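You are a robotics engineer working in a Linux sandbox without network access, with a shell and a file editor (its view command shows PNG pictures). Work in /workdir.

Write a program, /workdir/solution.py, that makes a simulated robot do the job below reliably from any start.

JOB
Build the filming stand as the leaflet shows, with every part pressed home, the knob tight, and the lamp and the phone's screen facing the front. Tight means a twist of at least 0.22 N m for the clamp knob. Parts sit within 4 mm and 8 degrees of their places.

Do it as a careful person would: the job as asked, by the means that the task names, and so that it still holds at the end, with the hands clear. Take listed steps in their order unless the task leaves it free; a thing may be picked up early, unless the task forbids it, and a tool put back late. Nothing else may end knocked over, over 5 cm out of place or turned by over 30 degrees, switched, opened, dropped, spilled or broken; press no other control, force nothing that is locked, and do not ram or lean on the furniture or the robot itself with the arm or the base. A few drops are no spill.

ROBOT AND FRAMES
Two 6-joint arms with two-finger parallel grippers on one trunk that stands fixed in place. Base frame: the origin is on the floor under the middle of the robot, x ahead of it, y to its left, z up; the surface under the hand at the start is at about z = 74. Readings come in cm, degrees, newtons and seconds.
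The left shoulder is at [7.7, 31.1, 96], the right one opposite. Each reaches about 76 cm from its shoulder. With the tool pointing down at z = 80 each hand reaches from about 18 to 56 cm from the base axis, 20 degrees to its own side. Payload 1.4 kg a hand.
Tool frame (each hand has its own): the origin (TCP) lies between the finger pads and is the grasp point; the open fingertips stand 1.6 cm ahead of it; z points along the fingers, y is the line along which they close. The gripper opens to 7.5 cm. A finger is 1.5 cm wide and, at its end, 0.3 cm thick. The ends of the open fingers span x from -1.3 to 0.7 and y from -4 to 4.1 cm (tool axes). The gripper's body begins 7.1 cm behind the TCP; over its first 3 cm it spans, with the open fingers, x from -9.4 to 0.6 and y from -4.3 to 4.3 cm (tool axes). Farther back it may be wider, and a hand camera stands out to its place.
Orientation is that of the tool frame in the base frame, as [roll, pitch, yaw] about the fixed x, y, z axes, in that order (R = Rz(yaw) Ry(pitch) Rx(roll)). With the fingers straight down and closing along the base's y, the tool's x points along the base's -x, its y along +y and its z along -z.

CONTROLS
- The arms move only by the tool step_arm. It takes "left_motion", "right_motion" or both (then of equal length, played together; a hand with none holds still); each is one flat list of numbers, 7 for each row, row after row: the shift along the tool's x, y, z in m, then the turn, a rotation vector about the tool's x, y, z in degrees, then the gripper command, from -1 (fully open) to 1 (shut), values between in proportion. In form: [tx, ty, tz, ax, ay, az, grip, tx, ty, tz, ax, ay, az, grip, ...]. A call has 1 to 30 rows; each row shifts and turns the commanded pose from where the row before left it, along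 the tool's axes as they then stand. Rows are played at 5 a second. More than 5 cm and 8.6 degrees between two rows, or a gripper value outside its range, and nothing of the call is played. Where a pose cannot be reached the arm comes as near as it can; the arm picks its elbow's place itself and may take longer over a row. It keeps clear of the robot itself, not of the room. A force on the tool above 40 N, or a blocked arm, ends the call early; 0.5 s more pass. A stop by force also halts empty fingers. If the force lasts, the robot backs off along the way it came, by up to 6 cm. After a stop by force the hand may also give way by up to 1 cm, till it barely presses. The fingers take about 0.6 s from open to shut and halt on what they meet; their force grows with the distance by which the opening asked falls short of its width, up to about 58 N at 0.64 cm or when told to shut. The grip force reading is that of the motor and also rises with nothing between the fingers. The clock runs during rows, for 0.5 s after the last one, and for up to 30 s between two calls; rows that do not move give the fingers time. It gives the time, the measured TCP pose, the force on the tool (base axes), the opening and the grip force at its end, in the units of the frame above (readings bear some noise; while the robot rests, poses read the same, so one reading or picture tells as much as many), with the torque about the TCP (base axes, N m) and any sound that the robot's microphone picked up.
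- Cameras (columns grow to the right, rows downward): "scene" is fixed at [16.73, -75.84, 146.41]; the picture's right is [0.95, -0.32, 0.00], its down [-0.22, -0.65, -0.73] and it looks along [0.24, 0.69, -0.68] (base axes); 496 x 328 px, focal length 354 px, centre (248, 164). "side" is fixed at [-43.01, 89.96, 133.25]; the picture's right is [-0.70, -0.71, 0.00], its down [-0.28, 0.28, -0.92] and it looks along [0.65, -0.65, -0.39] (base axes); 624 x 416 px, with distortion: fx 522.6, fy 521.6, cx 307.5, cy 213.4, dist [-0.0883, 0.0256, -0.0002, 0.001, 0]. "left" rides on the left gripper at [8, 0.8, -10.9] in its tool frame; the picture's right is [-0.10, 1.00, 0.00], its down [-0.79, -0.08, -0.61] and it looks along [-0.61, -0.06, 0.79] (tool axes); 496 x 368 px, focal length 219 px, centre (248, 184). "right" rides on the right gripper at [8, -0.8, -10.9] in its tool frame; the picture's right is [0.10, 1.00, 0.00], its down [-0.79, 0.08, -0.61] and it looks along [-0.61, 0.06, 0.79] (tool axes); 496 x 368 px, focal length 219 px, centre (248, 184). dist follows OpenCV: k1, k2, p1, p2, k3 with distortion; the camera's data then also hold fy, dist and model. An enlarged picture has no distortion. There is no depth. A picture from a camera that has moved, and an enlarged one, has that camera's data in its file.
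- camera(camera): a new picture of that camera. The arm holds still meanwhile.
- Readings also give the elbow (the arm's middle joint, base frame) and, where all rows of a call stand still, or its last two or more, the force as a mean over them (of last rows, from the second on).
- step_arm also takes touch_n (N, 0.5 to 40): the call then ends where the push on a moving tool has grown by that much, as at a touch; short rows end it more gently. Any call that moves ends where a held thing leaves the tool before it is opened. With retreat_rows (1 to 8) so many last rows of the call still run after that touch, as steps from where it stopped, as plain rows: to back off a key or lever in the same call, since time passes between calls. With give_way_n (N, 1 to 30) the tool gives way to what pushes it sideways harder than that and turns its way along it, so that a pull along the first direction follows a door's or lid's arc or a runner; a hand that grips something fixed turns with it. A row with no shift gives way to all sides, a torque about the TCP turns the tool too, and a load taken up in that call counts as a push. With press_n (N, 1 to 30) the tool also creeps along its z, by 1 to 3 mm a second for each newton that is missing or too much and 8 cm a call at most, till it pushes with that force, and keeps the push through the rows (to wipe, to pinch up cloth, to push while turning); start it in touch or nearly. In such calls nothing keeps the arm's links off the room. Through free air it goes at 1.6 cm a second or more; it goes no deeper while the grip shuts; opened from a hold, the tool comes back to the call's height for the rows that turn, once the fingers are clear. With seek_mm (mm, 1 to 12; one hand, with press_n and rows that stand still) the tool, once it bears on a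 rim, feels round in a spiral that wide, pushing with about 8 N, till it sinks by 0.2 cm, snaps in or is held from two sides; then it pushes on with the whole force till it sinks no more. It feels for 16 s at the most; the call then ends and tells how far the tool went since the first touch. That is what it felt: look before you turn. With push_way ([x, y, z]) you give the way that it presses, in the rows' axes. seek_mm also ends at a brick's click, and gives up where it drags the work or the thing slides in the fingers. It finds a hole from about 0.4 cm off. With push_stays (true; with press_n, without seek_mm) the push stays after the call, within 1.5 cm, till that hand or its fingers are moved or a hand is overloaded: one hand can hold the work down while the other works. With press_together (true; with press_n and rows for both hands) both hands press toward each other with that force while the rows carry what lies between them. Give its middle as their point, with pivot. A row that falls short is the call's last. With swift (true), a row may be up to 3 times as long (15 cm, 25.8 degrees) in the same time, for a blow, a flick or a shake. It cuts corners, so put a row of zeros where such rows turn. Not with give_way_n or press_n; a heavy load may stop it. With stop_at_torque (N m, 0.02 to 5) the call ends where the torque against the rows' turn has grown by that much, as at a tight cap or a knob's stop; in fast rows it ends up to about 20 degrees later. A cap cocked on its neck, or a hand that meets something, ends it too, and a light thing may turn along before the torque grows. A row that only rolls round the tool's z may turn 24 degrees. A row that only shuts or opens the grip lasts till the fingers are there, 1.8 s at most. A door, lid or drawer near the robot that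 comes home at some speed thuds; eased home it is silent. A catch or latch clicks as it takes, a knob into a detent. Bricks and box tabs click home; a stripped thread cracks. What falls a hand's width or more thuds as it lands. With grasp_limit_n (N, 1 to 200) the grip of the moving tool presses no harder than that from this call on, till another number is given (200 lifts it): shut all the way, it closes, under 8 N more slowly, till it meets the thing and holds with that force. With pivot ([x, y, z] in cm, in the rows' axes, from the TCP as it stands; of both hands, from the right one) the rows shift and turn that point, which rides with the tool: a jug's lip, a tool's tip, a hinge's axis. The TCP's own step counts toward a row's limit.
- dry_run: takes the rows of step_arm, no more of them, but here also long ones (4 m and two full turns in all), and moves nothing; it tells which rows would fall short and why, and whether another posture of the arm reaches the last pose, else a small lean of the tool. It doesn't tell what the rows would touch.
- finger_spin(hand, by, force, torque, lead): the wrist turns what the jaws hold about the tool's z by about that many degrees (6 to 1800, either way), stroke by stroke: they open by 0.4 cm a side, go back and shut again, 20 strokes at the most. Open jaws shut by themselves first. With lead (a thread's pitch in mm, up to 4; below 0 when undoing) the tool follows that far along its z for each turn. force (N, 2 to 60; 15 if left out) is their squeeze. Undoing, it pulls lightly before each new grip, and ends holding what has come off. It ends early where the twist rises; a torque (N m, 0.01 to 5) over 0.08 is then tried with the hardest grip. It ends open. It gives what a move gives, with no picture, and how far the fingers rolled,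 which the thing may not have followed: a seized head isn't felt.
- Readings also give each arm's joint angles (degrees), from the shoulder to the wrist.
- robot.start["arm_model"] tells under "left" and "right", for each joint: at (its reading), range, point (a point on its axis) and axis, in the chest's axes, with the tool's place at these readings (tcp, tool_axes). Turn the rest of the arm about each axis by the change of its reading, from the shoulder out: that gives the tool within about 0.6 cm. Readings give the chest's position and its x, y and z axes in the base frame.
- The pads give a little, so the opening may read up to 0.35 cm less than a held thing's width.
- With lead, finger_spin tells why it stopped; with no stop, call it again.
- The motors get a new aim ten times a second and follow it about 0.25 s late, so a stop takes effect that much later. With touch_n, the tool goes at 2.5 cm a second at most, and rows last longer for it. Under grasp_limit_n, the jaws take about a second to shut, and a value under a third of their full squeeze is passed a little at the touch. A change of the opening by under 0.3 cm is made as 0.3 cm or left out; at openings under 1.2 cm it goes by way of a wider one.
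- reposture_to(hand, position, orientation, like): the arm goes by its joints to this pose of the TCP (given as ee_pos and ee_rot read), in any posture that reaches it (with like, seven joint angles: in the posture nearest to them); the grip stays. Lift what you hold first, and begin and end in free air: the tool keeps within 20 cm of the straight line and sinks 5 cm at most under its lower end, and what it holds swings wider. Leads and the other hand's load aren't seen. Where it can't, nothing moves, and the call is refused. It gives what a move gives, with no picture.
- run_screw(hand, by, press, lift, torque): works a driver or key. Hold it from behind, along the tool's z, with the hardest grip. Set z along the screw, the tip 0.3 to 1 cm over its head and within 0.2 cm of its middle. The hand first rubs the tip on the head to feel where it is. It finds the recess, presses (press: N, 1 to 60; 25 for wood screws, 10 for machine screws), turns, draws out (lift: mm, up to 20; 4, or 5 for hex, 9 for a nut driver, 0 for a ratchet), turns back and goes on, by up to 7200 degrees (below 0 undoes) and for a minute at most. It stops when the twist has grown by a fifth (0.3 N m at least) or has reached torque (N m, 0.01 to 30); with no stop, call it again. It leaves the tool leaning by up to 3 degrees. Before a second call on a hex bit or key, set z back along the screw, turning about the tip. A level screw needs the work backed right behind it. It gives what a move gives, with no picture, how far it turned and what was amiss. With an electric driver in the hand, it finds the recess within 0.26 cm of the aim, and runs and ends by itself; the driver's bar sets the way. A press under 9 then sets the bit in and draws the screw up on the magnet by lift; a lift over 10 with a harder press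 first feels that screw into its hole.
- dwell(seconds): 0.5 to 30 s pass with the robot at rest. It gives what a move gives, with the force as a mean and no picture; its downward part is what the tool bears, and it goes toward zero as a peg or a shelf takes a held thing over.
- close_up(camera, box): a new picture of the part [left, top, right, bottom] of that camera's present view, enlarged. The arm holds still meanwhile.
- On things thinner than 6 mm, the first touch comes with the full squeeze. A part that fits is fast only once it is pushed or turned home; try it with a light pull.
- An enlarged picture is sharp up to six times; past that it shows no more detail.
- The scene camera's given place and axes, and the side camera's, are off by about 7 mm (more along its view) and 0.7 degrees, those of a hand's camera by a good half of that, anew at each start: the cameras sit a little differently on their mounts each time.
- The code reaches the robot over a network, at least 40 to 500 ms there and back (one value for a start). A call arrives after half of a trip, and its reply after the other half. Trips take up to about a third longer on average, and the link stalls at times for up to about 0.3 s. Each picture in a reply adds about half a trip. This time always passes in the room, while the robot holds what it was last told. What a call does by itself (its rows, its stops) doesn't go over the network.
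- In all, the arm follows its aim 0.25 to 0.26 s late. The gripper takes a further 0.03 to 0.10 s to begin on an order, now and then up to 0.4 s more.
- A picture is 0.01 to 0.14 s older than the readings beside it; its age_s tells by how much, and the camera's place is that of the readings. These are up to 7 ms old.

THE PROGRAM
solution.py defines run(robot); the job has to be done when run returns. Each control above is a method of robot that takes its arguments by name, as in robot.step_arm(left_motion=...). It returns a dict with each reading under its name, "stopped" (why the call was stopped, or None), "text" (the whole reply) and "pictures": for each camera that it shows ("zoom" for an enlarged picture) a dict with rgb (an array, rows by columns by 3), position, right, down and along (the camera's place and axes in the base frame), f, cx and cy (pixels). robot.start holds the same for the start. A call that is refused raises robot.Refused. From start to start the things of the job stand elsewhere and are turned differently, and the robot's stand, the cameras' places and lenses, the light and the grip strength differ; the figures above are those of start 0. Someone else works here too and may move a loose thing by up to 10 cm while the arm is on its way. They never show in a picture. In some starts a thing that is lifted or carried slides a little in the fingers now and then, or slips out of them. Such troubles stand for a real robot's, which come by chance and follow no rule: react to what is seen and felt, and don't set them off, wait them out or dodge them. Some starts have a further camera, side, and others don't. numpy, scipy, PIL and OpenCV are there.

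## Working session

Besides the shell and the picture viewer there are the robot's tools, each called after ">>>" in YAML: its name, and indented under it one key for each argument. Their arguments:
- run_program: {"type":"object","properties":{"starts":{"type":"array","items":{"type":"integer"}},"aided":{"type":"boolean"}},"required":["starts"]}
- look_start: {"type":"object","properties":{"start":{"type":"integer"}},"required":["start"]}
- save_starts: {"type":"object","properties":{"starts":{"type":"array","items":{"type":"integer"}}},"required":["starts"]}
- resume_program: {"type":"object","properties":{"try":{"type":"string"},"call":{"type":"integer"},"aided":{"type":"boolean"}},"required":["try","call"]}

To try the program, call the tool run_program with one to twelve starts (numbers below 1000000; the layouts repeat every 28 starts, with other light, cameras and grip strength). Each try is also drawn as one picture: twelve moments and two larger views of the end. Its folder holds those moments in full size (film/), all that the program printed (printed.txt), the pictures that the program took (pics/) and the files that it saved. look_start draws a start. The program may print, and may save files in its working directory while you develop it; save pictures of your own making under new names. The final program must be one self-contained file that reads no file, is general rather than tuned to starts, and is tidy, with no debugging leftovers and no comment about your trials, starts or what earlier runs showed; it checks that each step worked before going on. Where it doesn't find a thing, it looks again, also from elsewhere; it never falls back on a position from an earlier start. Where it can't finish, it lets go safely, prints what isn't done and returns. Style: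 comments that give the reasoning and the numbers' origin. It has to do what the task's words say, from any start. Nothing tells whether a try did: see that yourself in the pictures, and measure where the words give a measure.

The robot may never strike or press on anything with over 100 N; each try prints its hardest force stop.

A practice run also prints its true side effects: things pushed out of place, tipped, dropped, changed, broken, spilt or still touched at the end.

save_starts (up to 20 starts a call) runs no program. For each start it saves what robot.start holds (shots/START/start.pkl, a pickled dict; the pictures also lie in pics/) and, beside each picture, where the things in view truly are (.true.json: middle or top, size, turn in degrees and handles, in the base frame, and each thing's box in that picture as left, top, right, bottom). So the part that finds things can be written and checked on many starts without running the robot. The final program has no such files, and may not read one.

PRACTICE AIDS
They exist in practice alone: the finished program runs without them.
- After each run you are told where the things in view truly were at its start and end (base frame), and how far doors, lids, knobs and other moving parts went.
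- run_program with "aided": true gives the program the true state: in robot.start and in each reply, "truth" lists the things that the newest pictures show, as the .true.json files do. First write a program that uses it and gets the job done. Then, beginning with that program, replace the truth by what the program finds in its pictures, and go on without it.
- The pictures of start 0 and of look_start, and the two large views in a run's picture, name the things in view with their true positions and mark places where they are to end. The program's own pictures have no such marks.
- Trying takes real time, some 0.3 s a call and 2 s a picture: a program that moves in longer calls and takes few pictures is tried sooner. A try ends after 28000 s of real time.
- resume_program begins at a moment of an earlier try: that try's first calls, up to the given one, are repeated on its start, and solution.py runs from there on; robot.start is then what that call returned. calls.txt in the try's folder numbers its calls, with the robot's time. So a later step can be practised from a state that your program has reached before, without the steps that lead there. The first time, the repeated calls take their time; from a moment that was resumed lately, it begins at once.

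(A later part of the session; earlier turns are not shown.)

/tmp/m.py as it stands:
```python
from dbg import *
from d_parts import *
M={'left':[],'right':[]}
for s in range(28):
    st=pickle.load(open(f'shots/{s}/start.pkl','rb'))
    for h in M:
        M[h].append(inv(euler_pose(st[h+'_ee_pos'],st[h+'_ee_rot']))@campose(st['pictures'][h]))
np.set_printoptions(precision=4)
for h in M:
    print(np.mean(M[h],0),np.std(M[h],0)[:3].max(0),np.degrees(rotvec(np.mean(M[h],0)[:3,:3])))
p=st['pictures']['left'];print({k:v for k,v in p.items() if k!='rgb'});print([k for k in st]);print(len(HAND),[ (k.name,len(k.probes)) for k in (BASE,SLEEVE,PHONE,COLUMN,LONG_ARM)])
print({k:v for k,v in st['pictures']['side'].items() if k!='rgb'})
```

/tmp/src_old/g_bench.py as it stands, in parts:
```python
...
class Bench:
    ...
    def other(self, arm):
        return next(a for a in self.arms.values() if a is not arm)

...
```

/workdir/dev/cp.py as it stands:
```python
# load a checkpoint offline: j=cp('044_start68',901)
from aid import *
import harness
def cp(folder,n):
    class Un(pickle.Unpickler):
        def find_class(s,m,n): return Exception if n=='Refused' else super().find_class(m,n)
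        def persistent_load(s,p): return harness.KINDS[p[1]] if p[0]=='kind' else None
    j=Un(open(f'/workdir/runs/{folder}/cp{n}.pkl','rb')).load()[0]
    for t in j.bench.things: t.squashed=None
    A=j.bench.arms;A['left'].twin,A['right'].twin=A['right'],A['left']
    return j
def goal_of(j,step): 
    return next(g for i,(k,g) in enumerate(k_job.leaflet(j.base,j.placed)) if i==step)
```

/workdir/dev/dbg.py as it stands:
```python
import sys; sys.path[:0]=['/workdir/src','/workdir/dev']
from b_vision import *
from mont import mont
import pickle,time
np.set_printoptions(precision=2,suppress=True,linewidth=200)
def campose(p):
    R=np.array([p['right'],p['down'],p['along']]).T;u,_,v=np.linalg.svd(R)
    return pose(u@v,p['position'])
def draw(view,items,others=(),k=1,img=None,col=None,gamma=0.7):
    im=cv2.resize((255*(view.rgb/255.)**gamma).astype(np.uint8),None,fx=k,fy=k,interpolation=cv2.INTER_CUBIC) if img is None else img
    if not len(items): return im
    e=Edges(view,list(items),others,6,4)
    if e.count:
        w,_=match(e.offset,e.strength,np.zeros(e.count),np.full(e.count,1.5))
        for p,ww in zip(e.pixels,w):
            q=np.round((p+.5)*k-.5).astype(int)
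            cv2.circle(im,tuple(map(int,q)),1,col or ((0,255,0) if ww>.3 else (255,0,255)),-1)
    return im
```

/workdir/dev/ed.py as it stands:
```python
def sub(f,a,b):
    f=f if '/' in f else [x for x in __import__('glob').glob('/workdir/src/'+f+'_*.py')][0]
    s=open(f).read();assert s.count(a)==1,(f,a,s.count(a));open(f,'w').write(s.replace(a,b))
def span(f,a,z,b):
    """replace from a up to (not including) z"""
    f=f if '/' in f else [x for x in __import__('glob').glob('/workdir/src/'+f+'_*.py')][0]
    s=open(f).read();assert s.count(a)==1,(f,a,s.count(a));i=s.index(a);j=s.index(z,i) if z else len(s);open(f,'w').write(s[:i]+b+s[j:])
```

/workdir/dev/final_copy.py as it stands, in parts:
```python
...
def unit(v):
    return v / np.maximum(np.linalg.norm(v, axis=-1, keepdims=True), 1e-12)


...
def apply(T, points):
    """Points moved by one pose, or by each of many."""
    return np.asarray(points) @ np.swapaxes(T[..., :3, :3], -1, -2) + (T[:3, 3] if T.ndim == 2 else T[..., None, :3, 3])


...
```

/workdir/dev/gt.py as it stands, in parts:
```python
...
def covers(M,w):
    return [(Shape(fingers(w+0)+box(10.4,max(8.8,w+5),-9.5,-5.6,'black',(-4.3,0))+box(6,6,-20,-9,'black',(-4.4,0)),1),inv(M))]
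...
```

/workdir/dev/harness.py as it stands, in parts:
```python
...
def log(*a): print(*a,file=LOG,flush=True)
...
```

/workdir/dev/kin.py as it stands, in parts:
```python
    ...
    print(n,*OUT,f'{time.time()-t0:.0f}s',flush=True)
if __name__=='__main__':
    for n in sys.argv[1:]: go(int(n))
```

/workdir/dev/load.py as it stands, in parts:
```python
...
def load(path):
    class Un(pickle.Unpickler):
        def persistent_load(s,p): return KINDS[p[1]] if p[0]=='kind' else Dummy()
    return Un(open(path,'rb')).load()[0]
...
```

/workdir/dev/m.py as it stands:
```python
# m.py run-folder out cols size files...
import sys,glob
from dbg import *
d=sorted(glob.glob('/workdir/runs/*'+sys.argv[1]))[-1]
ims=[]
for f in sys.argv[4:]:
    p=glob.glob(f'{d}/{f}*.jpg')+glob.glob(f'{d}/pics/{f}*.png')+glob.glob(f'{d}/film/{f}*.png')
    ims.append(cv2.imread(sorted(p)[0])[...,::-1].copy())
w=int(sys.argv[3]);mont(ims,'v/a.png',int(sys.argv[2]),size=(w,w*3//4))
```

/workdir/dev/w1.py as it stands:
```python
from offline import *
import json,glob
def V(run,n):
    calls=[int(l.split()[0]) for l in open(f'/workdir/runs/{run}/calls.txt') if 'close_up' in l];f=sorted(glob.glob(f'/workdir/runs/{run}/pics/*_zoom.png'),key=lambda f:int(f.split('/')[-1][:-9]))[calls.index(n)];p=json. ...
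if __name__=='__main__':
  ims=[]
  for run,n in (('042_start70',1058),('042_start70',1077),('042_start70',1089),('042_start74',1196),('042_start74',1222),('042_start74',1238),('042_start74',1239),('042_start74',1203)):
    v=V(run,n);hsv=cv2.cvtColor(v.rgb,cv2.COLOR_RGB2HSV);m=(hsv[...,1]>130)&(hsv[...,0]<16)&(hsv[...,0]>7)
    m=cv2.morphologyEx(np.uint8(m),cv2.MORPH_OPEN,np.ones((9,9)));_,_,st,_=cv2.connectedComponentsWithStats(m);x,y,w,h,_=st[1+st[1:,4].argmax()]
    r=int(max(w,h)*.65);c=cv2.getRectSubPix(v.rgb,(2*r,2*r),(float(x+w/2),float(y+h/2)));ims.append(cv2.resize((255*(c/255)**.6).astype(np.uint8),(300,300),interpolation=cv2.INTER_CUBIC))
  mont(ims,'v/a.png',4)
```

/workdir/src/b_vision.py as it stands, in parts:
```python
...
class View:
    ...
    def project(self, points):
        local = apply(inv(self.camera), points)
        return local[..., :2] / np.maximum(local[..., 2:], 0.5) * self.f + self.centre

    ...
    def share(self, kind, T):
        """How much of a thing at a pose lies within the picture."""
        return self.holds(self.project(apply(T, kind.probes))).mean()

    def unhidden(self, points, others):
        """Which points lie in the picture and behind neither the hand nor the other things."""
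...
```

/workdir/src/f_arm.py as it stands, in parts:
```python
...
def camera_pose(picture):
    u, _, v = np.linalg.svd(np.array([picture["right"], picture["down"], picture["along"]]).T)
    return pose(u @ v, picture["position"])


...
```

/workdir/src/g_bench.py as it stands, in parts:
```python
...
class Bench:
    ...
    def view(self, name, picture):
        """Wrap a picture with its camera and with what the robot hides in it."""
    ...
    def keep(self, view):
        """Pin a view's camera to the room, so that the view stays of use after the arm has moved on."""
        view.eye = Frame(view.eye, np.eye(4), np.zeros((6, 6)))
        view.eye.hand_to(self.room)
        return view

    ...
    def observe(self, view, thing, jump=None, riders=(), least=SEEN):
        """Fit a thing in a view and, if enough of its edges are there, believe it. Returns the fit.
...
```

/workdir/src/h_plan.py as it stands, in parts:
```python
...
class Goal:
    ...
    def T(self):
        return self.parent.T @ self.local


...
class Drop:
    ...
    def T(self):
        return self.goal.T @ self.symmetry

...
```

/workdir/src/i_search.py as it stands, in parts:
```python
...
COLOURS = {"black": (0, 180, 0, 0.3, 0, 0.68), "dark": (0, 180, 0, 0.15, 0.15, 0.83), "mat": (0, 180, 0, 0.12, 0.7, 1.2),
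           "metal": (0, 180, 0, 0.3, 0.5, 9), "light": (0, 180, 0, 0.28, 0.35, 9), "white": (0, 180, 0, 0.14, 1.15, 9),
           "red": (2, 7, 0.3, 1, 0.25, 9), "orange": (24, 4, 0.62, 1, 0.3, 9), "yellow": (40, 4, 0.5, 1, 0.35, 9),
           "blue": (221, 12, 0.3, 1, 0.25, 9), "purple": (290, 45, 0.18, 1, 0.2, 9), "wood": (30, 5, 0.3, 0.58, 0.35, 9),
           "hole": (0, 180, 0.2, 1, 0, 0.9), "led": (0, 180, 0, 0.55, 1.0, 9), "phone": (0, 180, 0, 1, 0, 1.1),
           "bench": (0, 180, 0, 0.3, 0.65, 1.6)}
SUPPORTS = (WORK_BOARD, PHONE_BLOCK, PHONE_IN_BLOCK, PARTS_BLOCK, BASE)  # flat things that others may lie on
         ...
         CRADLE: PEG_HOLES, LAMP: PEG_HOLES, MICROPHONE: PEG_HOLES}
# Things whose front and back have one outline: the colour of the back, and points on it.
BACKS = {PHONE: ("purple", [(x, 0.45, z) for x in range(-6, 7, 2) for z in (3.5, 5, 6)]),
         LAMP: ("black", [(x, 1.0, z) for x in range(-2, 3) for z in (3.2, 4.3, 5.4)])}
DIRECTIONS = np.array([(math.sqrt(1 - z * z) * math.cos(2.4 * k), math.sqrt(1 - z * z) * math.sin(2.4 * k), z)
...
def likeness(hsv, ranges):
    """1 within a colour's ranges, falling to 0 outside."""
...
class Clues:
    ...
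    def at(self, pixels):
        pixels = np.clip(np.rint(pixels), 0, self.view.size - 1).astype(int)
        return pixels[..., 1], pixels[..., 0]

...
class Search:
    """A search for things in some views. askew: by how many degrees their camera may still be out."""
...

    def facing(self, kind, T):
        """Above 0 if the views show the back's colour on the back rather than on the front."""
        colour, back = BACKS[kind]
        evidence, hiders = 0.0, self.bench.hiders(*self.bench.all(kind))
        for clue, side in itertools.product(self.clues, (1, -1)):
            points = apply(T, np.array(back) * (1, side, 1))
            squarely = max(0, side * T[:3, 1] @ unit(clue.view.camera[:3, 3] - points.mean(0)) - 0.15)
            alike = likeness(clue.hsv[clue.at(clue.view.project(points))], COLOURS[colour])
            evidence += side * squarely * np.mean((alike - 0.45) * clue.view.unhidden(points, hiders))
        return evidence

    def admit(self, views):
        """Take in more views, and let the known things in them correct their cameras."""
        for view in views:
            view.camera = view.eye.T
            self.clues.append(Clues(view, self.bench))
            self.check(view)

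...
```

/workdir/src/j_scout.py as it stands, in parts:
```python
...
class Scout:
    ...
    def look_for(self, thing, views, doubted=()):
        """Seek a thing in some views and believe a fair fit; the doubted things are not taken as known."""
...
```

```bash
cd /workdir && ./py dev/m.py 059_start212 4 380 o277 o278 o288 o289 o290 o291 o292 o293 >/dev/null; awk '/^\[1083 /{f=1} f' runs/059_start212/log.txt | grep " base sup\| long arm sup" | head -24 | cut -c1-120; ls runs/059_start212/film
```

```text
  o288 [1135] base sup 0.67 n 399 d [ 0.4  -0.31  0.01 -0.22 -0.1   3.72] 
  o288 [1135] base sup 0.44 n 194 d [-0.06 -0.22  0.02 -0.06 -0.07  0.76] 
  o288 [1135] long arm sup 0.35 n 52 d [-0.12  0.22 -0.15 -0.33 -0.17 -0.92] 
  o289 [1139] base sup 0.51 n 513 d [ 0.41 -0.06  0.14  0.32 -1.79  3.6 ] 
  o289 [1139] base sup 0.28 n 420 d [ 0.05 -0.07  0.05  0.12 -0.09  0.53] 
  o289 [1139] long arm sup 0.27 n 45 d [-0.    0.16 -0.06 -0.32 -0.06  0.31] 
  o290 [1145] base sup 0.23 n 1198 d [-0.03  0.   -0.01 -0.47 -0.35  0.4 ] 
  o290 [1145] base sup 0.15 n 334 d [ 0.06  0.31 -0.14 -0.44 -0.23  0.11] 
  o290 [1145] long arm sup 0.22 n 258 d [-0.02 -0.11  0.05 -0.29  0.09  0.42] 
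  o291 [1146] base sup 0.52 n 939 d [0.3  0.05 0.32 0.32 0.98 3.74] 
  o291 [1146] base sup 0.25 n 24 d [ 0.01  0.07  0.09 -0.03 -0.05 -0.06] 
  o291 [1146] long arm sup 0.18 n 132 d [-0.01 -0.01 -0.   -0.05 -0.04 -0.31] 
  o292 [1147] base sup 0.48 n 505 d [ 0.34 -0.24  0.34 -1.71 -1.57  2.82] 
  o292 [1147] base sup 0.24 n 401 d [ 0.05 -0.02 -0.03 -0.02 -0.11  0.17] 
  o292 [1147] long arm sup 0.51 n 48 d [-0.07  0.34 -0.28 -0.03  0.24 -0.51] 
  o293 [1162] base sup 0.64 n 526 d [ 0.45 -0.12  0.09  0.    0.01  3.83] 
  o293 [1162] base sup 0.29 n 433 d [ 0.02 -0.04  0.09  0.15 -0.08  0.65] 
  o293 [1162] long arm sup 0.48 n 64 d [-0.09  0.27 -0.21 -0.16  0.04 -0.51] 
  o294 [1165] base sup 0.45 n 561 d [ 0.01 -0.12  0.19  0.94  1.38  5.65] 
  o294 [1165] base sup 0.26 n 200 d [ 0.07 -0.22  0.31 -0.27 -0.16  0.1 ] 
  o294 [1165] long arm sup 0.21 n 187 d [ 0.09  0.05 -0.26  0.17 -0.01 -0.17] 
  o295 [1169] base sup 0.24 n 1202 d [-0.06  0.22 -0.11 -0.6  -0.18  0.14] 
  o295 [1169] base sup 0.15 n 334 d [ 0.06  0.24 -0.11 -0.45 -0.15  0.07] 
  o295 [1169] long arm sup 0.20 n 260 d [ 0.07  0.22 -0.08 -0.18 -0.01  0.16] 
00_0s.png
01_59s.png
02_209s.png
03_347s.png
04_659s.png
05_1007s.png
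06_1376s.png
07_1708s.png
08_2334s.png
09_2867s.png
10_3709s.png
11_4087s.png
```

View /workdir/v/a.png

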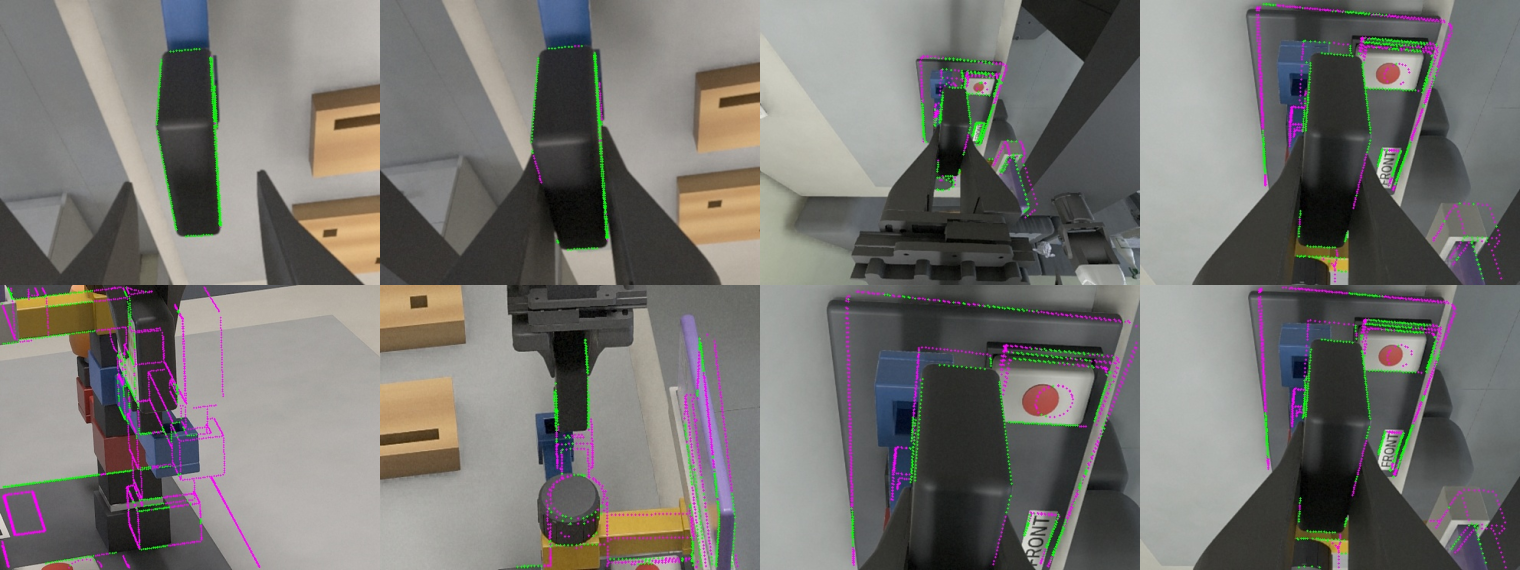

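```bash
cd /workdir && sed -n 1,150p src/g_bench.py
```

```text
from f_arm import *

# --------------------------------------------------------------------------------------
# The workplace as a whole: looking at things, and finding a free way among them.
# --------------------------------------------------------------------------------------
SLIP = spread(0.5, 0.05, 0.5, 2, 9, 2)            # how a thing may slide between the pads, in the tool's axes
NUDGE = spread(0.8, 0.8, 0, 0, 0, 8)              # how a thing may be pushed about on the table
SEATED = spread(0.04, 0.04, 0.04, 0.6, 0.6, 1.5)  # the play of a part in its seat
SEEN = 0.35                                       # the share of a thing's edges that a picture has to bear out
ATTITUDES = np.array([turn(Y, -outward) @ turn(X, sideways) @ turn(Z, yaw) @ turn(Y, 180) for outward in range(-30, 71, 10)
                      for sideways in range(-60, 61, 20) for yaw in range(-120, 121, 30)])


class Bench:
    def __init__(self, robot):
        self.robot, self.room, self.things = robot, Room(), []
        self.belief, self.reserved, self.unseen, self.greys = self.room.belief, [], [], {}
        self.arms = {side: Arm(robot, side, self.room) for side in SIDES}
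        self.arms["left"].twin, self.arms["right"].twin = self.arms["right"], self.arms["left"]
        self.lenses = robot.start["pictures"]
        self.eyes = {name: self.arms[name].eye if name in SIDES else
                     Frame(self.room, camera_pose(picture), spread(0.6, 0.6, 0.6, 0.6, 0.6, 0.6))
                     for name, picture in self.lenses.items()}

    @property
    def board(self):
        return next(t for t in self.things if t.kind is WORK_BOARD)

    def all(self, kind):
        return [t for t in self.things if t.kind is kind]

    def standing(self):
        return [t for t in self.things if not isinstance(t.parent, Arm)]

    def on_table(self, points):
        """Roughly: the table goes on for 20 cm round the board, but for 4 cm only at the robot's side."""
        if not self.all(WORK_BOARD):
            return (np.abs(points[..., :2] - (48, 0)) < (34, 68)).all(-1)
        return (np.abs(apply(inv(self.board.T), points)[..., :2] - (0, 5)) < (62, 30)).all(-1)

    def lay(self, thing):
        """A thing lies loose from now on. What lies on the board goes along if the board is pushed."""
        on_board = (np.abs(apply(inv(self.board.T), thing.middle)[:2]) < (42, 17.5)).all()
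        thing.hand_to(self.board if on_board else self.room)

    def loose(self, thing):
        return thing.parent in (self.room, self.board)

    def rides_on(self, thing, other):
        return isinstance(thing, Thing) and (thing.parent is other or self.rides_on(thing.parent, other))

    # ---- looking

    def view(self, name, picture):
        """Wrap a picture with its camera and with what the robot hides in it."""
        arm = self.arms.get(name)
        if arm:
            arm.moved_to(camera_pose(picture) @ inv(arm.mount))
        covers = [(hand_outline(round(a.width, 1), a is not arm), inv(self.eyes[name].T) @ a.T) for a in self.arms.values()]
        covers.append((TRUNK, inv(self.eyes[name].T)))
        balls = [ball for a in self.arms.values() if a is not arm
                 for ball in zip(arm_balls(a.frames(a.q))[:LINK_BALLS], BALL_RADII)]
        view = View(picture, self.eyes[name].T, covers, balls)
        view.eye, view.name = self.eyes[name], name
        return view

    def picture(self, name, points=None, margin=1.0):
        """A new picture, enlarged round some points with a margin in cm."""
        lens = View(self.lenses[name], self.eyes[name].T)
        if points is None:
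            half, middle = lens.size / 2, lens.size / 2
        else:
            pixels = np.clip(lens.project(points), 0, lens.size)
            near = max(np.linalg.norm(points - lens.camera[:3, 3], axis=1).min(), 5)
            half = np.ptp(pixels, axis=0) / 2 + margin * lens.f / near
            # An enlarged picture is sharp up to six times.
            half = lens.size / 2 * np.clip((half / (lens.size / 2)).max(), 1 / 6, 1)
            middle = np.clip((pixels.min(0) + pixels.max(0)) / 2, half, lens.size - half)
        corners = [int(round(v)) for v in (*(middle - half), *(middle + half))]
        return self.view(name, self.robot.call("close_up", camera=name, box=corners)["pictures"]["zoom"])

    def keep(self, view):
        """Pin a view's camera to the room, so that the view stays of use after the arm has moved on."""
        view.eye = Frame(view.eye, np.eye(4), np.zeros((6, 6)))
        view.eye.hand_to(self.room)
        return view

    def hiders(self, *but):
        return [(t.kind.body, t.T) for t in self.things if t not in but and t.kind is not WORK_BOARD]

    def observe(self, view, thing, jump=None, riders=(), least=SEEN):
        """Fit a thing in a view and, if enough of its edges are there, believe it. Returns the fit.

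        jump: the covariance of a slip or a push that the thing may or may not have had.
        riders: things that are fitted as one with it; together they are harder to mistake.
        """
        T, view.camera = thing.T, view.eye.T
        H = thing.jacobian(T[:3, 3]) - view.eye.jacobian(T[:3, 3])
        others = [(t.shape, t.T) for t in self.things if t not in (thing, *riders) and t.kind is not WORK_BOARD]
        # However sharp the picture, the shapes and the lens are true to 0.15 mm across, 0.4 % in range.
        sight = thing.middle - view.camera[:3, 3]
        floor = spread(0.015, 0.015, 0.015, 0.15, 0.15, 0.15) + 4 * SEATED * bool(riders)
        floor[:3, :3] += 0.004 ** 2 * np.outer(sight, sight)
        if self.edge_on(view, thing):
            floor, jump = floor + in_axes(T, spread(0.6, 0, 0.6, 0, 5, 0)), None
        if thing.kind.soft and isinstance(thing.parent, Arm) and view.eye is thing.parent.eye:
            floor[:3, :3] += 0.02 ** 2 * np.outer(sight, sight)
            self.see_squash(view, thing, others)
        prior, items = self.belief.covariance(H) + floor, [(t.shape, inv(T) @ t.T) for t in (thing, *riders)]
        result = fit([view], items, T, prior, others)
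        if jump is not None:
            wider = prior + in_axes(thing.parent.T, jump)
            afar = max((fit([view], items, T, wider, others, start, wide=start is None) for start in (result.T, None, None)),
                       key=lambda option: option.support)
            change = between(T, afar.T)
            surprise = change @ inv(prior + afar.cov) @ change
            better = afar.support > result.support + (-0.02 if surprise > 25 else 0.07)
            # A few edge points can be fitted almost anywhere.
            if better and afar.support >= least and afar.count > 35:
                thing.loosen(jump)
                result, prior = afar, wider
        if result.support >= least:
            self.believe(H, T, prior, result, floor)
        return result

    def edge_on(self, view, thing):
        """Seen from within its own plane, the phone shows little of where in that plane it is."""
        return thing.kind is PHONE and abs(unit(thing.middle - view.eye.T[:3, 3]) @ thing.T[:3, 1]) < 0.25

    def see_squash(self, view, thing, others):
        """Foam flattens evenly between the pads, to 1.7 mm more than the opening reads, but may also keep round."""
        across, whole = thing.local[1, :3], thing.kind.shape
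        flattening = 1 - (thing.parent.width + 0.17) / np.ptp(whole.corners[:, 0])
        flat = Shape(moved(whole.solids, pose(np.eye(3) - flattening * np.outer(across, across))), 0.08)
        cov = spread(0.2, 0.2, 0.2, 3, 3, 3)
        thing.squashed = max((flat, whole), key=lambda shape: fit([view], [(shape, np.eye(4))], thing.T, cov, others).support)

    def believe(self, H, T, prior, result, floor):
        self.belief.update(H, result.information, (result.information + inv(prior)) @ between(T, result.T), floor)

    def rests_like(self, thing, T):
        """A thing has come to rest with the height and the lean of this pose."""
        goal = nudge(thing.T, np.r_[0, 0, T[2, 3] - thing.T[2, 3], rotvec(swing(thing.T[:3, :3] @ T[2, :3], Z)[:3, :3])])
        information = inv(spread(1e3, 1e3, 0.02, 0.1, 0.1, 1e4))
        self.belief.update(thing.jacobian(thing.T[:3, 3]), information, information @ between(thing.T, goal), 0)

    def calibrate_eye(self, arm):
        """Find where the hand's camera truly sits, from the fingers in its picture."""
        fingers = Shape(finger(1, arm.width) + finger(-1, arm.width))
        view = self.picture(arm.side, apply(arm.T, fingers.corners[fingers.corners[:, 2] > -2]), 1.5)
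```

```bash
cd /workdir && cat src/e_belief.py; grep -n "def fit" -A62 src/b_vision.py
```

```text
from d_parts import *

# --------------------------------------------------------------------------------------
# What is known, and how well. The arms read some degrees off and the cameras sit askew, so
# one Kalman filter holds their errors together with the places of all things. Each picture
# then corrects whichever of them is most in doubt.
# --------------------------------------------------------------------------------------
class Belief:
    def __init__(self):
        self.x, self.P = np.zeros(0), np.zeros((0, 0))

    def add(self, cov):
        """New variables; returns their slot."""
        slot = slice(len(self.x), len(self.x) + len(cov))
        self.x, self.P = np.pad(self.x, (0, len(cov))), np.pad(self.P, (0, len(cov)))
        self.P[slot, slot] = cov
        return slot

    def zeros(self):
        return np.zeros((6, len(self.x)))

    def covariance(self, H):
        return H @ self.P @ H.T

    def define(self, slot, H, noise):
        """Let a slot's error be H times the present errors, plus some noise."""
        shared, own = H @ self.P, self.covariance(H) + noise
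        self.x[slot], self.P[slot], self.P[:, slot] = 0, shared, shared.T
        self.P[slot, slot] = own

    def fade(self, slot, keep, cov):
        """Let a slot forget part of its value and tend back to its first covariance."""
        self.x[slot] *= keep
        self.P[slot] *= keep
        self.P[:, slot] *= keep
        self.P[slot, slot] += (1 - keep ** 2) * cov

    def update(self, H, information, evidence, floor):
        """Take in a measurement of H x in information form; it is never trusted beyond the floor."""
        gain = self.P @ H.T @ inv(np.eye(len(H)) + information @ (self.covariance(H) + floor))
        self.x += gain @ evidence
        self.P -= gain @ information @ H @ self.P
        self.P = (self.P + self.P.T) / 2


def turned(T):
    """Carries a twist from a frame's own axes to its parent's."""
    return np.kron(np.eye(2), T[:3, :3])


def in_axes(T, cov):
    """A covariance given in a frame's own axes, in those of its parent."""
    return turned(T) @ cov @ turned(T).T


class Room:
    """The parent of all frames that ride on nothing."""

    def __init__(self):
        self.belief, self.T = Belief(), np.eye(4)

    def jacobian(self, point):
        return self.belief.zeros()


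class Frame:
    """A pose in a parent frame, known but for a small twist."""

    def __init__(self, parent, local, cov):
        self.belief, self.parent, self.anchor = parent.belief, parent, local
        self.slot = self.belief.add(cov)

    @property
    def local(self):
        return nudge(self.anchor, self.belief.x[self.slot])

    @property
    def T(self):
        return self.parent.T @ self.local

    def jacobian(self, point):
        """The twist about a point in the room that each of the filter's variables gives this frame."""
        H = self.parent.jacobian(point)
        H[:, self.slot] += lever(point - self.T[:3, 3]) @ turned(self.parent.T)
        return H

    def reset(self, parent, local, cov):
        """Start anew from a pose in a parent frame."""
        self.parent, self.anchor = parent, local
        self.belief.define(self.slot, self.belief.zeros(), cov)

    def hand_to(self, parent):
        """Ride on another frame from now on, from the same pose and with the same doubts."""
        T = self.T
        H = turned(parent.T).T @ (self.jacobian(T[:3, 3]) - parent.jacobian(T[:3, 3]))
        self.belief.define(self.slot, H, 0)
        self.parent, self.anchor = parent, inv(parent.T) @ T

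    def loosen(self, cov):
        """It may have moved in its parent frame by this much."""
        self.belief.P[self.slot, self.slot] += cov


class Thing(Frame):
    def __init__(self, kind, parent, local, cov):
        super().__init__(parent, local, cov)
        self.kind, self.name, self.squashed = kind, kind.name, None
        self.sure = False     # a search has left no doubt of what it is and how it lies
        self.checked = False  # seen from near since it last may have moved
        self.tumbled = False  # it has fallen, and may lie any way up

    @property
    def shape(self):
        return self.squashed if self.squashed and not isinstance(self.parent, (Room, Thing)) else self.kind.shape

    @property
    def middle(self):
        return apply(self.T, self.kind.shape.middle)

    @property
    def corners(self):
        return apply(self.T, self.kind.body.corners)
162:def fit(views, items, T0, cov, others=(), start=None, rounds=3, wide=True):
163-    """Fit the pose of a rigid group of (shape, pose in the group) to views; prior T0 with covariance cov.
164-
165-    wide: search the whole prior first; otherwise only descend from the start.
166-    """
167-    T = T0 if start is None else start
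168-    precision = np.linalg.inv(cov)
169-    root = np.linalg.cholesky(cov)
170-    extent = max(norm(apply(P, s.middle)) + s.reach for s, P in items)
171-    doubt = math.sqrt(np.trace(cov[:3, :3])) + 0.6 * extent * math.sqrt(np.trace(cov[3:, 3:]))
172-    result = Fit(T, cov, np.zeros((6, 6)), 0.0, 0)
173-    for stage in range(rounds):
174-        searching = wide and stage == 0
175-        found = []
176-        for view in views:
177-            scale = view.f / max(min(norm(apply(T @ P, s.middle) - view.camera[:3, 3]) for s, P in items), 8)
178-            search = np.clip(2 * doubt * scale, 8, 90) if searching else np.clip(0.25 * scale, 6, 14)
179-            edges = Edges(view, [(s, T @ P) for s, P in items], others, search, 4 if scale < 15 else 6)
180-            if edges.count:
181-                # The shapes are true to about 0.2 mm, and an edge is found to about 0.7 pixels.
182-                found.append((edges, np.full(edges.count, math.hypot(0.7, 0.02 * scale))))
183-        if sum(e.count for e, _ in found) < 8:
184-            return Fit(T, cov, np.zeros((6, 6)), 0.0, 0)
185-        J = np.vstack([e.jacobian(T[:3, 3]) for e, _ in found])
186-        peaks = max(e.offset.shape[1] for e, _ in found)
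187-        offset, strength = (np.vstack([np.pad(getattr(e, name), ((0, 0), (0, peaks - e.offset.shape[1]))) for e, _ in found])
188-                            for name in ("offset", "strength"))
189-        blur = np.concatenate([b for _, b in found])
190-        mean = between(T, T0)
191-        twist = explore(J, offset, strength, mean, cov, 1.5 * blur) if searching else np.zeros(6)
192-        # Neighbouring points share their errors, so many points count as some 40 independent ones.
193-        share = min(1.0, 40 * len(found) ** 0.5 / len(J))
194-        for widen in (3, 3, 2, 2, 1.5, 1.5, 1.5) if stage < rounds - 1 else (2, 1.5, 1.5, 1.5, 1.5):
195-            weight, residual = match(offset, strength, J @ twist, widen * blur)
196-            weighted = J.T * (share * weight / (0.6 * blur) ** 2)
197-            information = weighted @ J
198-            twist = twist + np.linalg.solve(information + precision, weighted @ residual + precision @ (mean - twist))
199-        T = nudge(T, twist)
200-        result = Fit(T, np.linalg.inv(information + precision), information, float(weight.mean()), len(J))
201-    return result
```

```bash
cd /workdir && cat > dev/f1.py <<'E'
from cp import *
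from w1 import V
import re,glob
ims=[]
for run in sorted(glob.glob('runs/057_*')+glob.glob('runs/059_*')):
    run=run.split('/')[1];L=open(f'runs/{run}/log.txt').read()
    m=re.search(r'\[(\d+) t=\d+ cpu=\d+\] STEP lamp',L)
    if not m: continue
    seg=L[m.end():];seg=seg[:seg.index('GRASP')]
    calls=[int(c) for c in re.findall(r'o\d+ \[(\d+)\] lamp',seg)]
    os_=re.findall(r'(o\d+) \[\d+\] lamp',seg)
    print(run,m.group(1),calls,os_,re.findall(r'adopt lamp (\S+ ?\w*)',seg))
    for o in os_[:3]:
        im=cv2.imread(f'runs/{run}/{o}.jpg');im=cv2.resize(im,(248,184));cv2.putText(im,run[-3:]+o,(2,12),0,.45,(0,255,255));ims.append(im)
while len(ims)%7: ims.append(0*ims[0])
cv2.imwrite('v/a.png',np.vstack([np.hstack(ims[i:i+7]) for i in range(0,len(ims),7)]))
E
./py dev/f1.py | cut -c1-170
```

```text
057_start200 895 [] [] ['0.34 clear']
057_start201 830 [834, 836, 838] ['o201', 'o202', 'o203'] ['0.27 ', '0.37 ', '0.39 clear']
057_start202 706 [] [] ['0.39 clear']
057_start203 747 [] [] ['0.33 clear']
057_start204 649 [651, 653, 655] ['o170', 'o171', 'o172'] ['0.26 ', '0.36 ', '0.43 clear']
057_start205 769 [773, 775] ['o195', 'o196'] ['0.31 ', '0.37 clear']
057_start206 732 [736, 738] ['o189', 'o190'] ['0.27 ', '0.37 clear']
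057_start208 682 [684, 686, 688] ['o172', 'o173', 'o174'] ['0.26 ', '0.43 ', '0.47 ']
057_start209 859 [930, 933, 936, 940, 943, 947, 954, 958, 987, 989, 991, 993, 1021, 1024, 1027, 1029, 1032, 1036, 1044, 1048, 1050, 1054, 1080, 1083, 1085, 1087, 1117, 11
059_start210 736 [] [] ['0.39 clear']
059_start211 805 [809, 811] ['o203', 'o204'] ['0.26 ', '0.36 clear']
059_start212 786 [788, 790] ['o203', 'o204'] ['0.28 ', '0.27 clear']
059_start213 742 [] [] ['0.32 clear']
059_start214 696 [] [] ['0.30 clear']
059_start215 802 [] [] ['0.26 clear']
```

View /workdir/v/a.png

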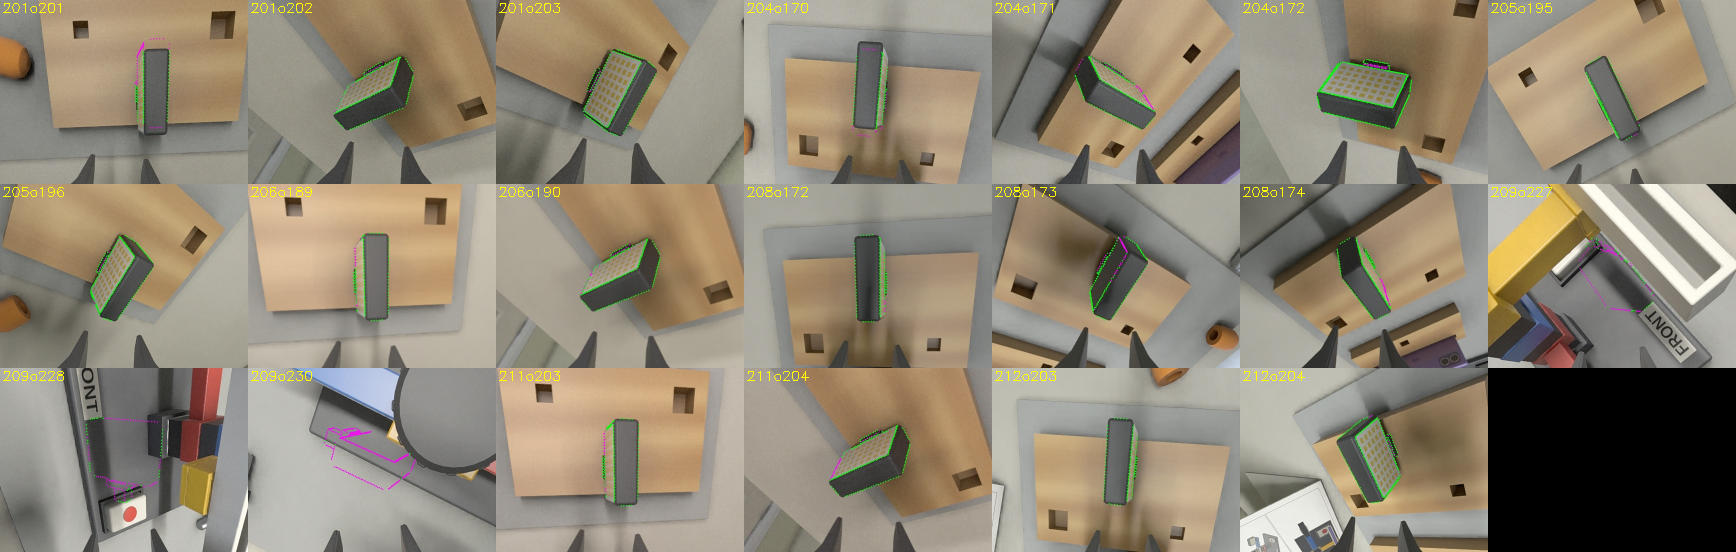

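```bash
cd /workdir && cat > dev/f2.py <<'E'
from cp import *
import re,glob,json
def pic(run,n):
    calls=[int(l.split()[0]) for l in open(f'/workdir/runs/{run}/calls.txt') if 'close_up' in l];f=sorted(glob.glob(f'/workdir/runs/{run}/pics/*_zoom.png'),key=lambda f:int(f.split('/')[-1][:-9]))[calls.index(n)];p=json.load(open(f[:-3]+'json'));p['rgb']=cv2.imread(f)[...,::-1].copy()
    line=[l for l in open(f'/workdir/runs/{run}/calls.txt') if l.split()[0]==str(n)][0]
    return p,line
def lamp_views(run):
    L=open(f'runs/{run}/log.txt').read()
    m=re.search(r'\[(\d+) t=\d+ cpu=\d+\] STEP lamp',L);n=int(m.group(1))
    g=int(re.search(r'\[(\d+) t=\d+ cpu=\d+\] GRASP',L[m.end():]).group(1))
    calls=[int(l.split()[0]) for l in open(f'/workdir/runs/{run}/calls.txt') if 'close_up' in l]
    return n,[c for c in calls if n<c<=g]
if __name__=='__main__':
  for run in sys.argv[1:]:
    run=glob.glob(f'runs/05[79]_start{run}')[0].split('/')[1]
    n,calls=lamp_views(run);j=cp(run,n);b=j.bench;lamp=b.all(LAMP)[0];views=[]
    for c in calls[:3]:
        p,line=pic(run,c)
        side=min(SIDES,key=lambda s:abs(p['position'][1]-(30 if s=='left' else -30))) if 'left' not in line and 'right' not in line else 'left' if 'left' in line else 'right'
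        v=b.view(side,p);v.balls=[];v.covers=v.covers[list(b.arms).index(side):][:1];b.keep(v)
        if v.share(LAMP,lamp.T)<.5 or v.f<330: continue
        views.append(v);b.observe(v,lamp,NUDGE,least=.5);res=j.scout.look_for(lamp,views)
    s=Search(b,views);T=lamp.T
    pts=np.array([(x,1.0,z) for x in np.linspace(-2.2,2.2,15) for z in np.linspace(3,5.6,9)])
    print(run,'facing %.2f'%s.facing(LAMP,T),'score %.2f'%res.score,res.clear)
    for clue in s.clues:
        for side in (1,-1):
            P=apply(T,pts*(1,side,1));sq=side*T[:3,1]@unit(clue.view.camera[:3,3]-P.mean(0))
            if sq>.15:
                h=clue.hsv[clue.at(clue.view.project(P))].astype(float)
                print('   side',side,'sq %.2f'%sq,'s',np.percentile(h[:,1]/250,(10,50,90)).round(2),'v',np.percentile(h[:,2]/80,(10,50,90)).round(2),'hue',np.percentile(h[:,0]*1.5,(25,75)),'black %.2f'%likeness(h,COLOURS['black']).mean())
E
./py dev/f2.py 212 200 201 202 203 204 205 206 208 210 211 213 214 215 2>&1 | cut -c1-150 | tail -50
```

```text
059_start212 facing 0.12 score 0.27 True
   side 1 sq 0.56 s [0.02 0.1  0.66] v [0.6  0.66 0.73] hue [42.75 49.5 ] black 0.61
057_start200 facing 0.45 score 0.34 True
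   side 1 sq 0.97 s [0.1  0.11 0.12] v [0.4  0.42 0.48] hue [223.5 228. ] black 1.00
057_start201 facing 0.20 score 0.39 True
   side -1 sq 0.33 s [0.03 0.15 0.51] v [0.82 0.9  0.96] hue [28.5 45. ] black 0.05
   side -1 sq 0.64 s [0.03 0.14 0.7 ] v [0.76 0.82 0.91] hue [33.  46.5] black 0.13
057_start202 facing 0.42 score 0.38 True
   side 1 sq 0.92 s [0.1  0.11 0.13] v [0.35 0.36 0.38] hue [221.25 226.5 ] black 1.00
057_start203 facing 0.47 score 0.28 True
   side 1 sq 1.00 s [0.1  0.1  0.11] v [0.45 0.49 0.52] hue [223.5  227.25] black 1.00
057_start204 facing 0.08 score 0.44 True
   side -1 sq 0.22 s [0.25 0.34 0.46] v [1.1  1.18 1.25] hue [31.5 34.5] black 0.00
   side -1 sq 0.59 s [0.02 0.07 0.69] v [0.68 0.78 0.89] hue [ 48.  235.5] black 0.29
057_start205 facing 0.13 score 0.37 True
   side -1 sq 0.45 s [0.06 0.2  0.62] v [0.82 0.9  1.  ] hue [25.5 42. ] black 0.03
057_start206 facing 0.09 score 0.37 True
   side -1 sq 0.17 s [0.17 0.29 0.37] v [0.92 1.01 1.1 ] hue [30.  34.5] black 0.00
   side -1 sq 0.34 s [0.04 0.15 0.47] v [0.84 0.9  0.99] hue [24.  40.5] black 0.04
057_start208 facing 0.08 score 0.47 False
   side 1 sq 0.29 s [0.16 0.2  0.24] v [0.22 0.24 0.26] hue [33. 39.] black 1.00
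059_start210 facing 0.45 score 0.40 True
   side 1 sq 0.97 s [0.12 0.13 0.14] v [0.29 0.32 0.39] hue [217.5 222. ] black 1.00
059_start211 facing 0.08 score 0.35 True
   side -1 sq 0.19 s [0.2  0.32 0.4 ] v [0.91 0.98 1.06] hue [31.5 34.5] black 0.00
   side -1 sq 0.34 s [0.06 0.16 0.53] v [0.8  0.86 0.92] hue [28.5 40.5] black 0.09
059_start213 facing 0.45 score 0.32 True
   side 1 sq 0.97 s [0.1  0.11 0.13] v [0.44 0.46 0.51] hue [220.5 229.5] black 1.00
059_start214 facing 0.44 score 0.30 True
   side 1 sq 0.95 s [0.11 0.12 0.12] v [0.39 0.41 0.45] hue [222. 225.] black 1.00
059_start215 facing 0.46 score 0.26 True
   side 1 sq 0.99 s [0.09 0.1  0.1 ] v [0.56 0.59 0.61] hue [225. 228.] black 1.00
```

```bash
cd /workdir && grep -n "BACKS" src/*.py | cut -c1-160; cat > /tmp/e1.py <<'E'
from ed import *
sub('i','''# Things whose front and back have one outline: the colour of the back, and points on it.
BACKS = {PHONE: ("purple", [(x, 0.45, z) for x in range(-6, 7, 2) for z in (3.5, 5, 6)]),
         LAMP: ("black", [(x, 1.0, z) for x in range(-2, 3) for z in (3.2, 4.3, 5.4)])}''',
'''# Things whose front and back have one outline: a colour that only one of the two has, the share of it that the
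# colour covers, and points on it. The lamp's diodes stay amber in a shade that makes its panel as dark as its back.
SIDED = {PHONE: ("purple", 1.0, np.array([(x, 0.45, z) for x in range(-6, 7, 2) for z in (3.5, 5, 6)])),
         LAMP: ("amber", 0.3, np.array([(x, -1.0, z) for x in np.linspace(-2.2, 2.2, 15) for z in np.linspace(3, 5.6, 9)]))}''')
sub('i','''"bench": (0, 180, 0, 0.3, 0.65, 1.6)}''','''"amber": (38, 14, 0.26, 1, 0.5, 9), "bench": (0, 180, 0, 0.3, 0.65, 1.6)}''')
span('i','    def facing(self, kind, T):','    def admit(','''    def facing(self, kind, T):
        """Above 0 if the views show the telling colour on the face that should have it rather than on the other."""
        colour, share, face = SIDED[kind]
        evidence, hiders = 0.0, self.bench.hiders(*self.bench.all(kind))
        for clue, side in itertools.product(self.clues, (1, -1)):
            points, outward = apply(T, face * (1, side, 1)), side * np.sign(face[0, 1]) * T[:3, 1]
            squarely = max(0, outward @ unit(clue.view.camera[:3, 3] - points.mean(0)) - 0.15)
            seen, alike = clue.view.unhidden(points, hiders), likeness(clue.hsv[clue.at(clue.view.project(points))], COLOURS[colour])
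            evidence += side * squarely * (min(np.mean(alike * seen) / share, seen.mean()) - 0.45 * seen.mean())
        return evidence

''')
E
./py /tmp/e1.py; sed -i 's/\bBACKS\b/SIDED/g' src/*.py; grep -n "def admit" -B3 src/i_search.py | head; sed -i "s/'black %.2f'%likeness(h,COLOURS\['black'\]).mean()/'amber %.2f'%likeness(h,COLOURS['amber']).mean()/" dev/f2.py; ./py dev/f2.py 212 200 201 204 205 206 208 211 215 2>&1 | cut -c1-150 | tail -50
```

```text
src/i_search.py:22:BACKS = {PHONE: ("purple", [(x, 0.45, z) for x in range(-6, 7, 2) for z in (3.5, 5, 6)]),
src/i_search.py:309:        best.clear = best.score > 1.25 * max(rivals, default=0) and (kind not in BACKS or self.facing(kind, best.T) > 0.08)
src/i_search.py:315:        if kind in BACKS and self.facing(kind, T) < 0:
src/i_search.py:333:        colour, back = BACKS[kind]
src/k_job.py:488:        amiss = kind in BACKS and apart(thing.T, goal.T)[1] > (3.5 if goal.finish == "slot" else 90)
src/k_job.py:561:            elif thing.kind in BACKS and search.facing(thing.kind, thing.T) < -0.1:
340-            evidence += side * squarely * (min(np.mean(alike * seen) / share, seen.mean()) - 0.45 * seen.mean())
341-        return evidence
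342-
343:    def admit(self, views):
059_start212 facing 0.23 score 0.31 True
   side -1 sq 0.56 s [0.02 0.1  0.67] v [0.6  0.66 0.73] hue [42.75 49.5 ] amber 0.38
057_start200 facing 0.37 score 0.33 True
   side 1 sq 0.97 s [0.1  0.11 0.12] v [0.4  0.42 0.48] hue [223.5 228. ] amber 0.00
057_start201 facing 0.37 score 0.40 True
   side -1 sq 0.33 s [0.03 0.15 0.51] v [0.82 0.9  0.96] hue [28.5 45. ] amber 0.35
   side -1 sq 0.64 s [0.03 0.14 0.7 ] v [0.76 0.84 0.91] hue [33.  46.5] amber 0.39
057_start204 facing 0.28 score 0.44 True
   side -1 sq 0.22 s [0.25 0.34 0.46] v [1.1  1.18 1.25] hue [31.5 34.5] amber 0.97
   side -1 sq 0.59 s [0.02 0.07 0.69] v [0.68 0.78 0.89] hue [ 48.  235.5] amber 0.36
057_start205 facing 0.17 score 0.36 True
   side -1 sq 0.45 s [0.07 0.21 0.63] v [0.82 0.9  1.  ] hue [24. 42.] amber 0.48
057_start206 facing 0.11 score 0.37 True
   side -1 sq 0.17 s [0.17 0.29 0.37] v [0.92 1.01 1.1 ] hue [30.  34.5] amber 0.77
   side -1 sq 0.34 s [0.04 0.15 0.47] v [0.84 0.9  0.98] hue [24.  40.5] amber 0.34
057_start208 facing 0.06 score 0.47 False
   side 1 sq 0.29 s [0.16 0.2  0.24] v [0.22 0.24 0.26] hue [33. 39.] amber 0.00
059_start211 facing 0.13 score 0.35 True
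   side -1 sq 0.19 s [0.2  0.32 0.4 ] v [0.91 0.98 1.06] hue [31.5 34.5] amber 0.86
   side -1 sq 0.34 s [0.06 0.16 0.53] v [0.8  0.86 0.92] hue [28.5 40.5] amber 0.37
059_start215 facing 0.38 score 0.26 True
   side 1 sq 0.99 s [0.09 0.1  0.1 ] v [0.56 0.59 0.61] hue [225. 228.] amber 0.00
```

```bash
cd /workdir && cat > dev/f3.py <<'E'
from f2 import *
for run in sorted(glob.glob('runs/057_*')+glob.glob('runs/059_*')):
    run=run.split('/')[1];L=open(f'runs/{run}/log.txt').read()
    for n,e in zip(re.findall(r'\[(\d+) t=\d+ cpu=\d+\] STEP over',L),re.findall(r'\[(\d+) t=\d+ cpu=\d+\] WRONG',L)):
        n,e=int(n),int(e)
        calls=[c for c in [int(l.split()[0]) for l in open(f'/workdir/runs/{run}/calls.txt') if 'close_up' in l] if n<c<=e]
        try: j=cp(run,n)
        except Exception as x: print(run,x);continue
        b=j.bench;views=[]
        for k,c in enumerate(calls):
            p,line=pic(run,c);side='left' if 'left' in line else 'right' if 'right' in line else None
            if side is None: side=min(SIDES,key=lambda s:abs(p['position'][1]-(30 if s=='left' else -30)))
            v=b.view(side,p);v.balls=[];v.covers=v.covers[list(b.arms).index(side):][:1]
            if k%2==0: b.observe(v,j.base,NUDGE,j.built[1:]);[b.observe(v,t) for t in j.built]
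            else: views.append(b.keep(v))
        s=Search(b,views);print(run,n,len(views),'lamp %.2f'%s.facing(LAMP,b.all(LAMP)[0].T),'phone %.2f'%s.facing(PHONE,b.all(PHONE)[0].T))
E
./py dev/f3.py 2>&1 | cut -c1-150 | tail -24
```

```text
057_start200 1234 3 lamp 0.08 phone 0.24
057_start201 1140 3 lamp -0.05 phone 0.15
057_start202 972 3 lamp 0.09 phone 0.17
057_start203 1043 3 lamp 0.03 phone 0.13
057_start204 994 3 lamp -0.07 phone 0.14
057_start205 1067 3 lamp 0.24 phone 0.14
057_start206 1082 3 lamp 0.02 phone 0.14
057_start209 1787 3 lamp -0.03 phone 0.17
059_start210 1047 3 lamp -0.03 phone 0.15
059_start211 1095 3 lamp 0.02 phone 0.11
059_start212 1070 3 lamp -0.21 phone 0.23
059_start212 2425 3 lamp 0.05 phone 0.11
059_start213 1169 3 lamp 0.04 phone 0.10
059_start214 948 3 lamp -0.03 phone 0.15
059_start215 1094 3 lamp 0.01 phone 0.26
```

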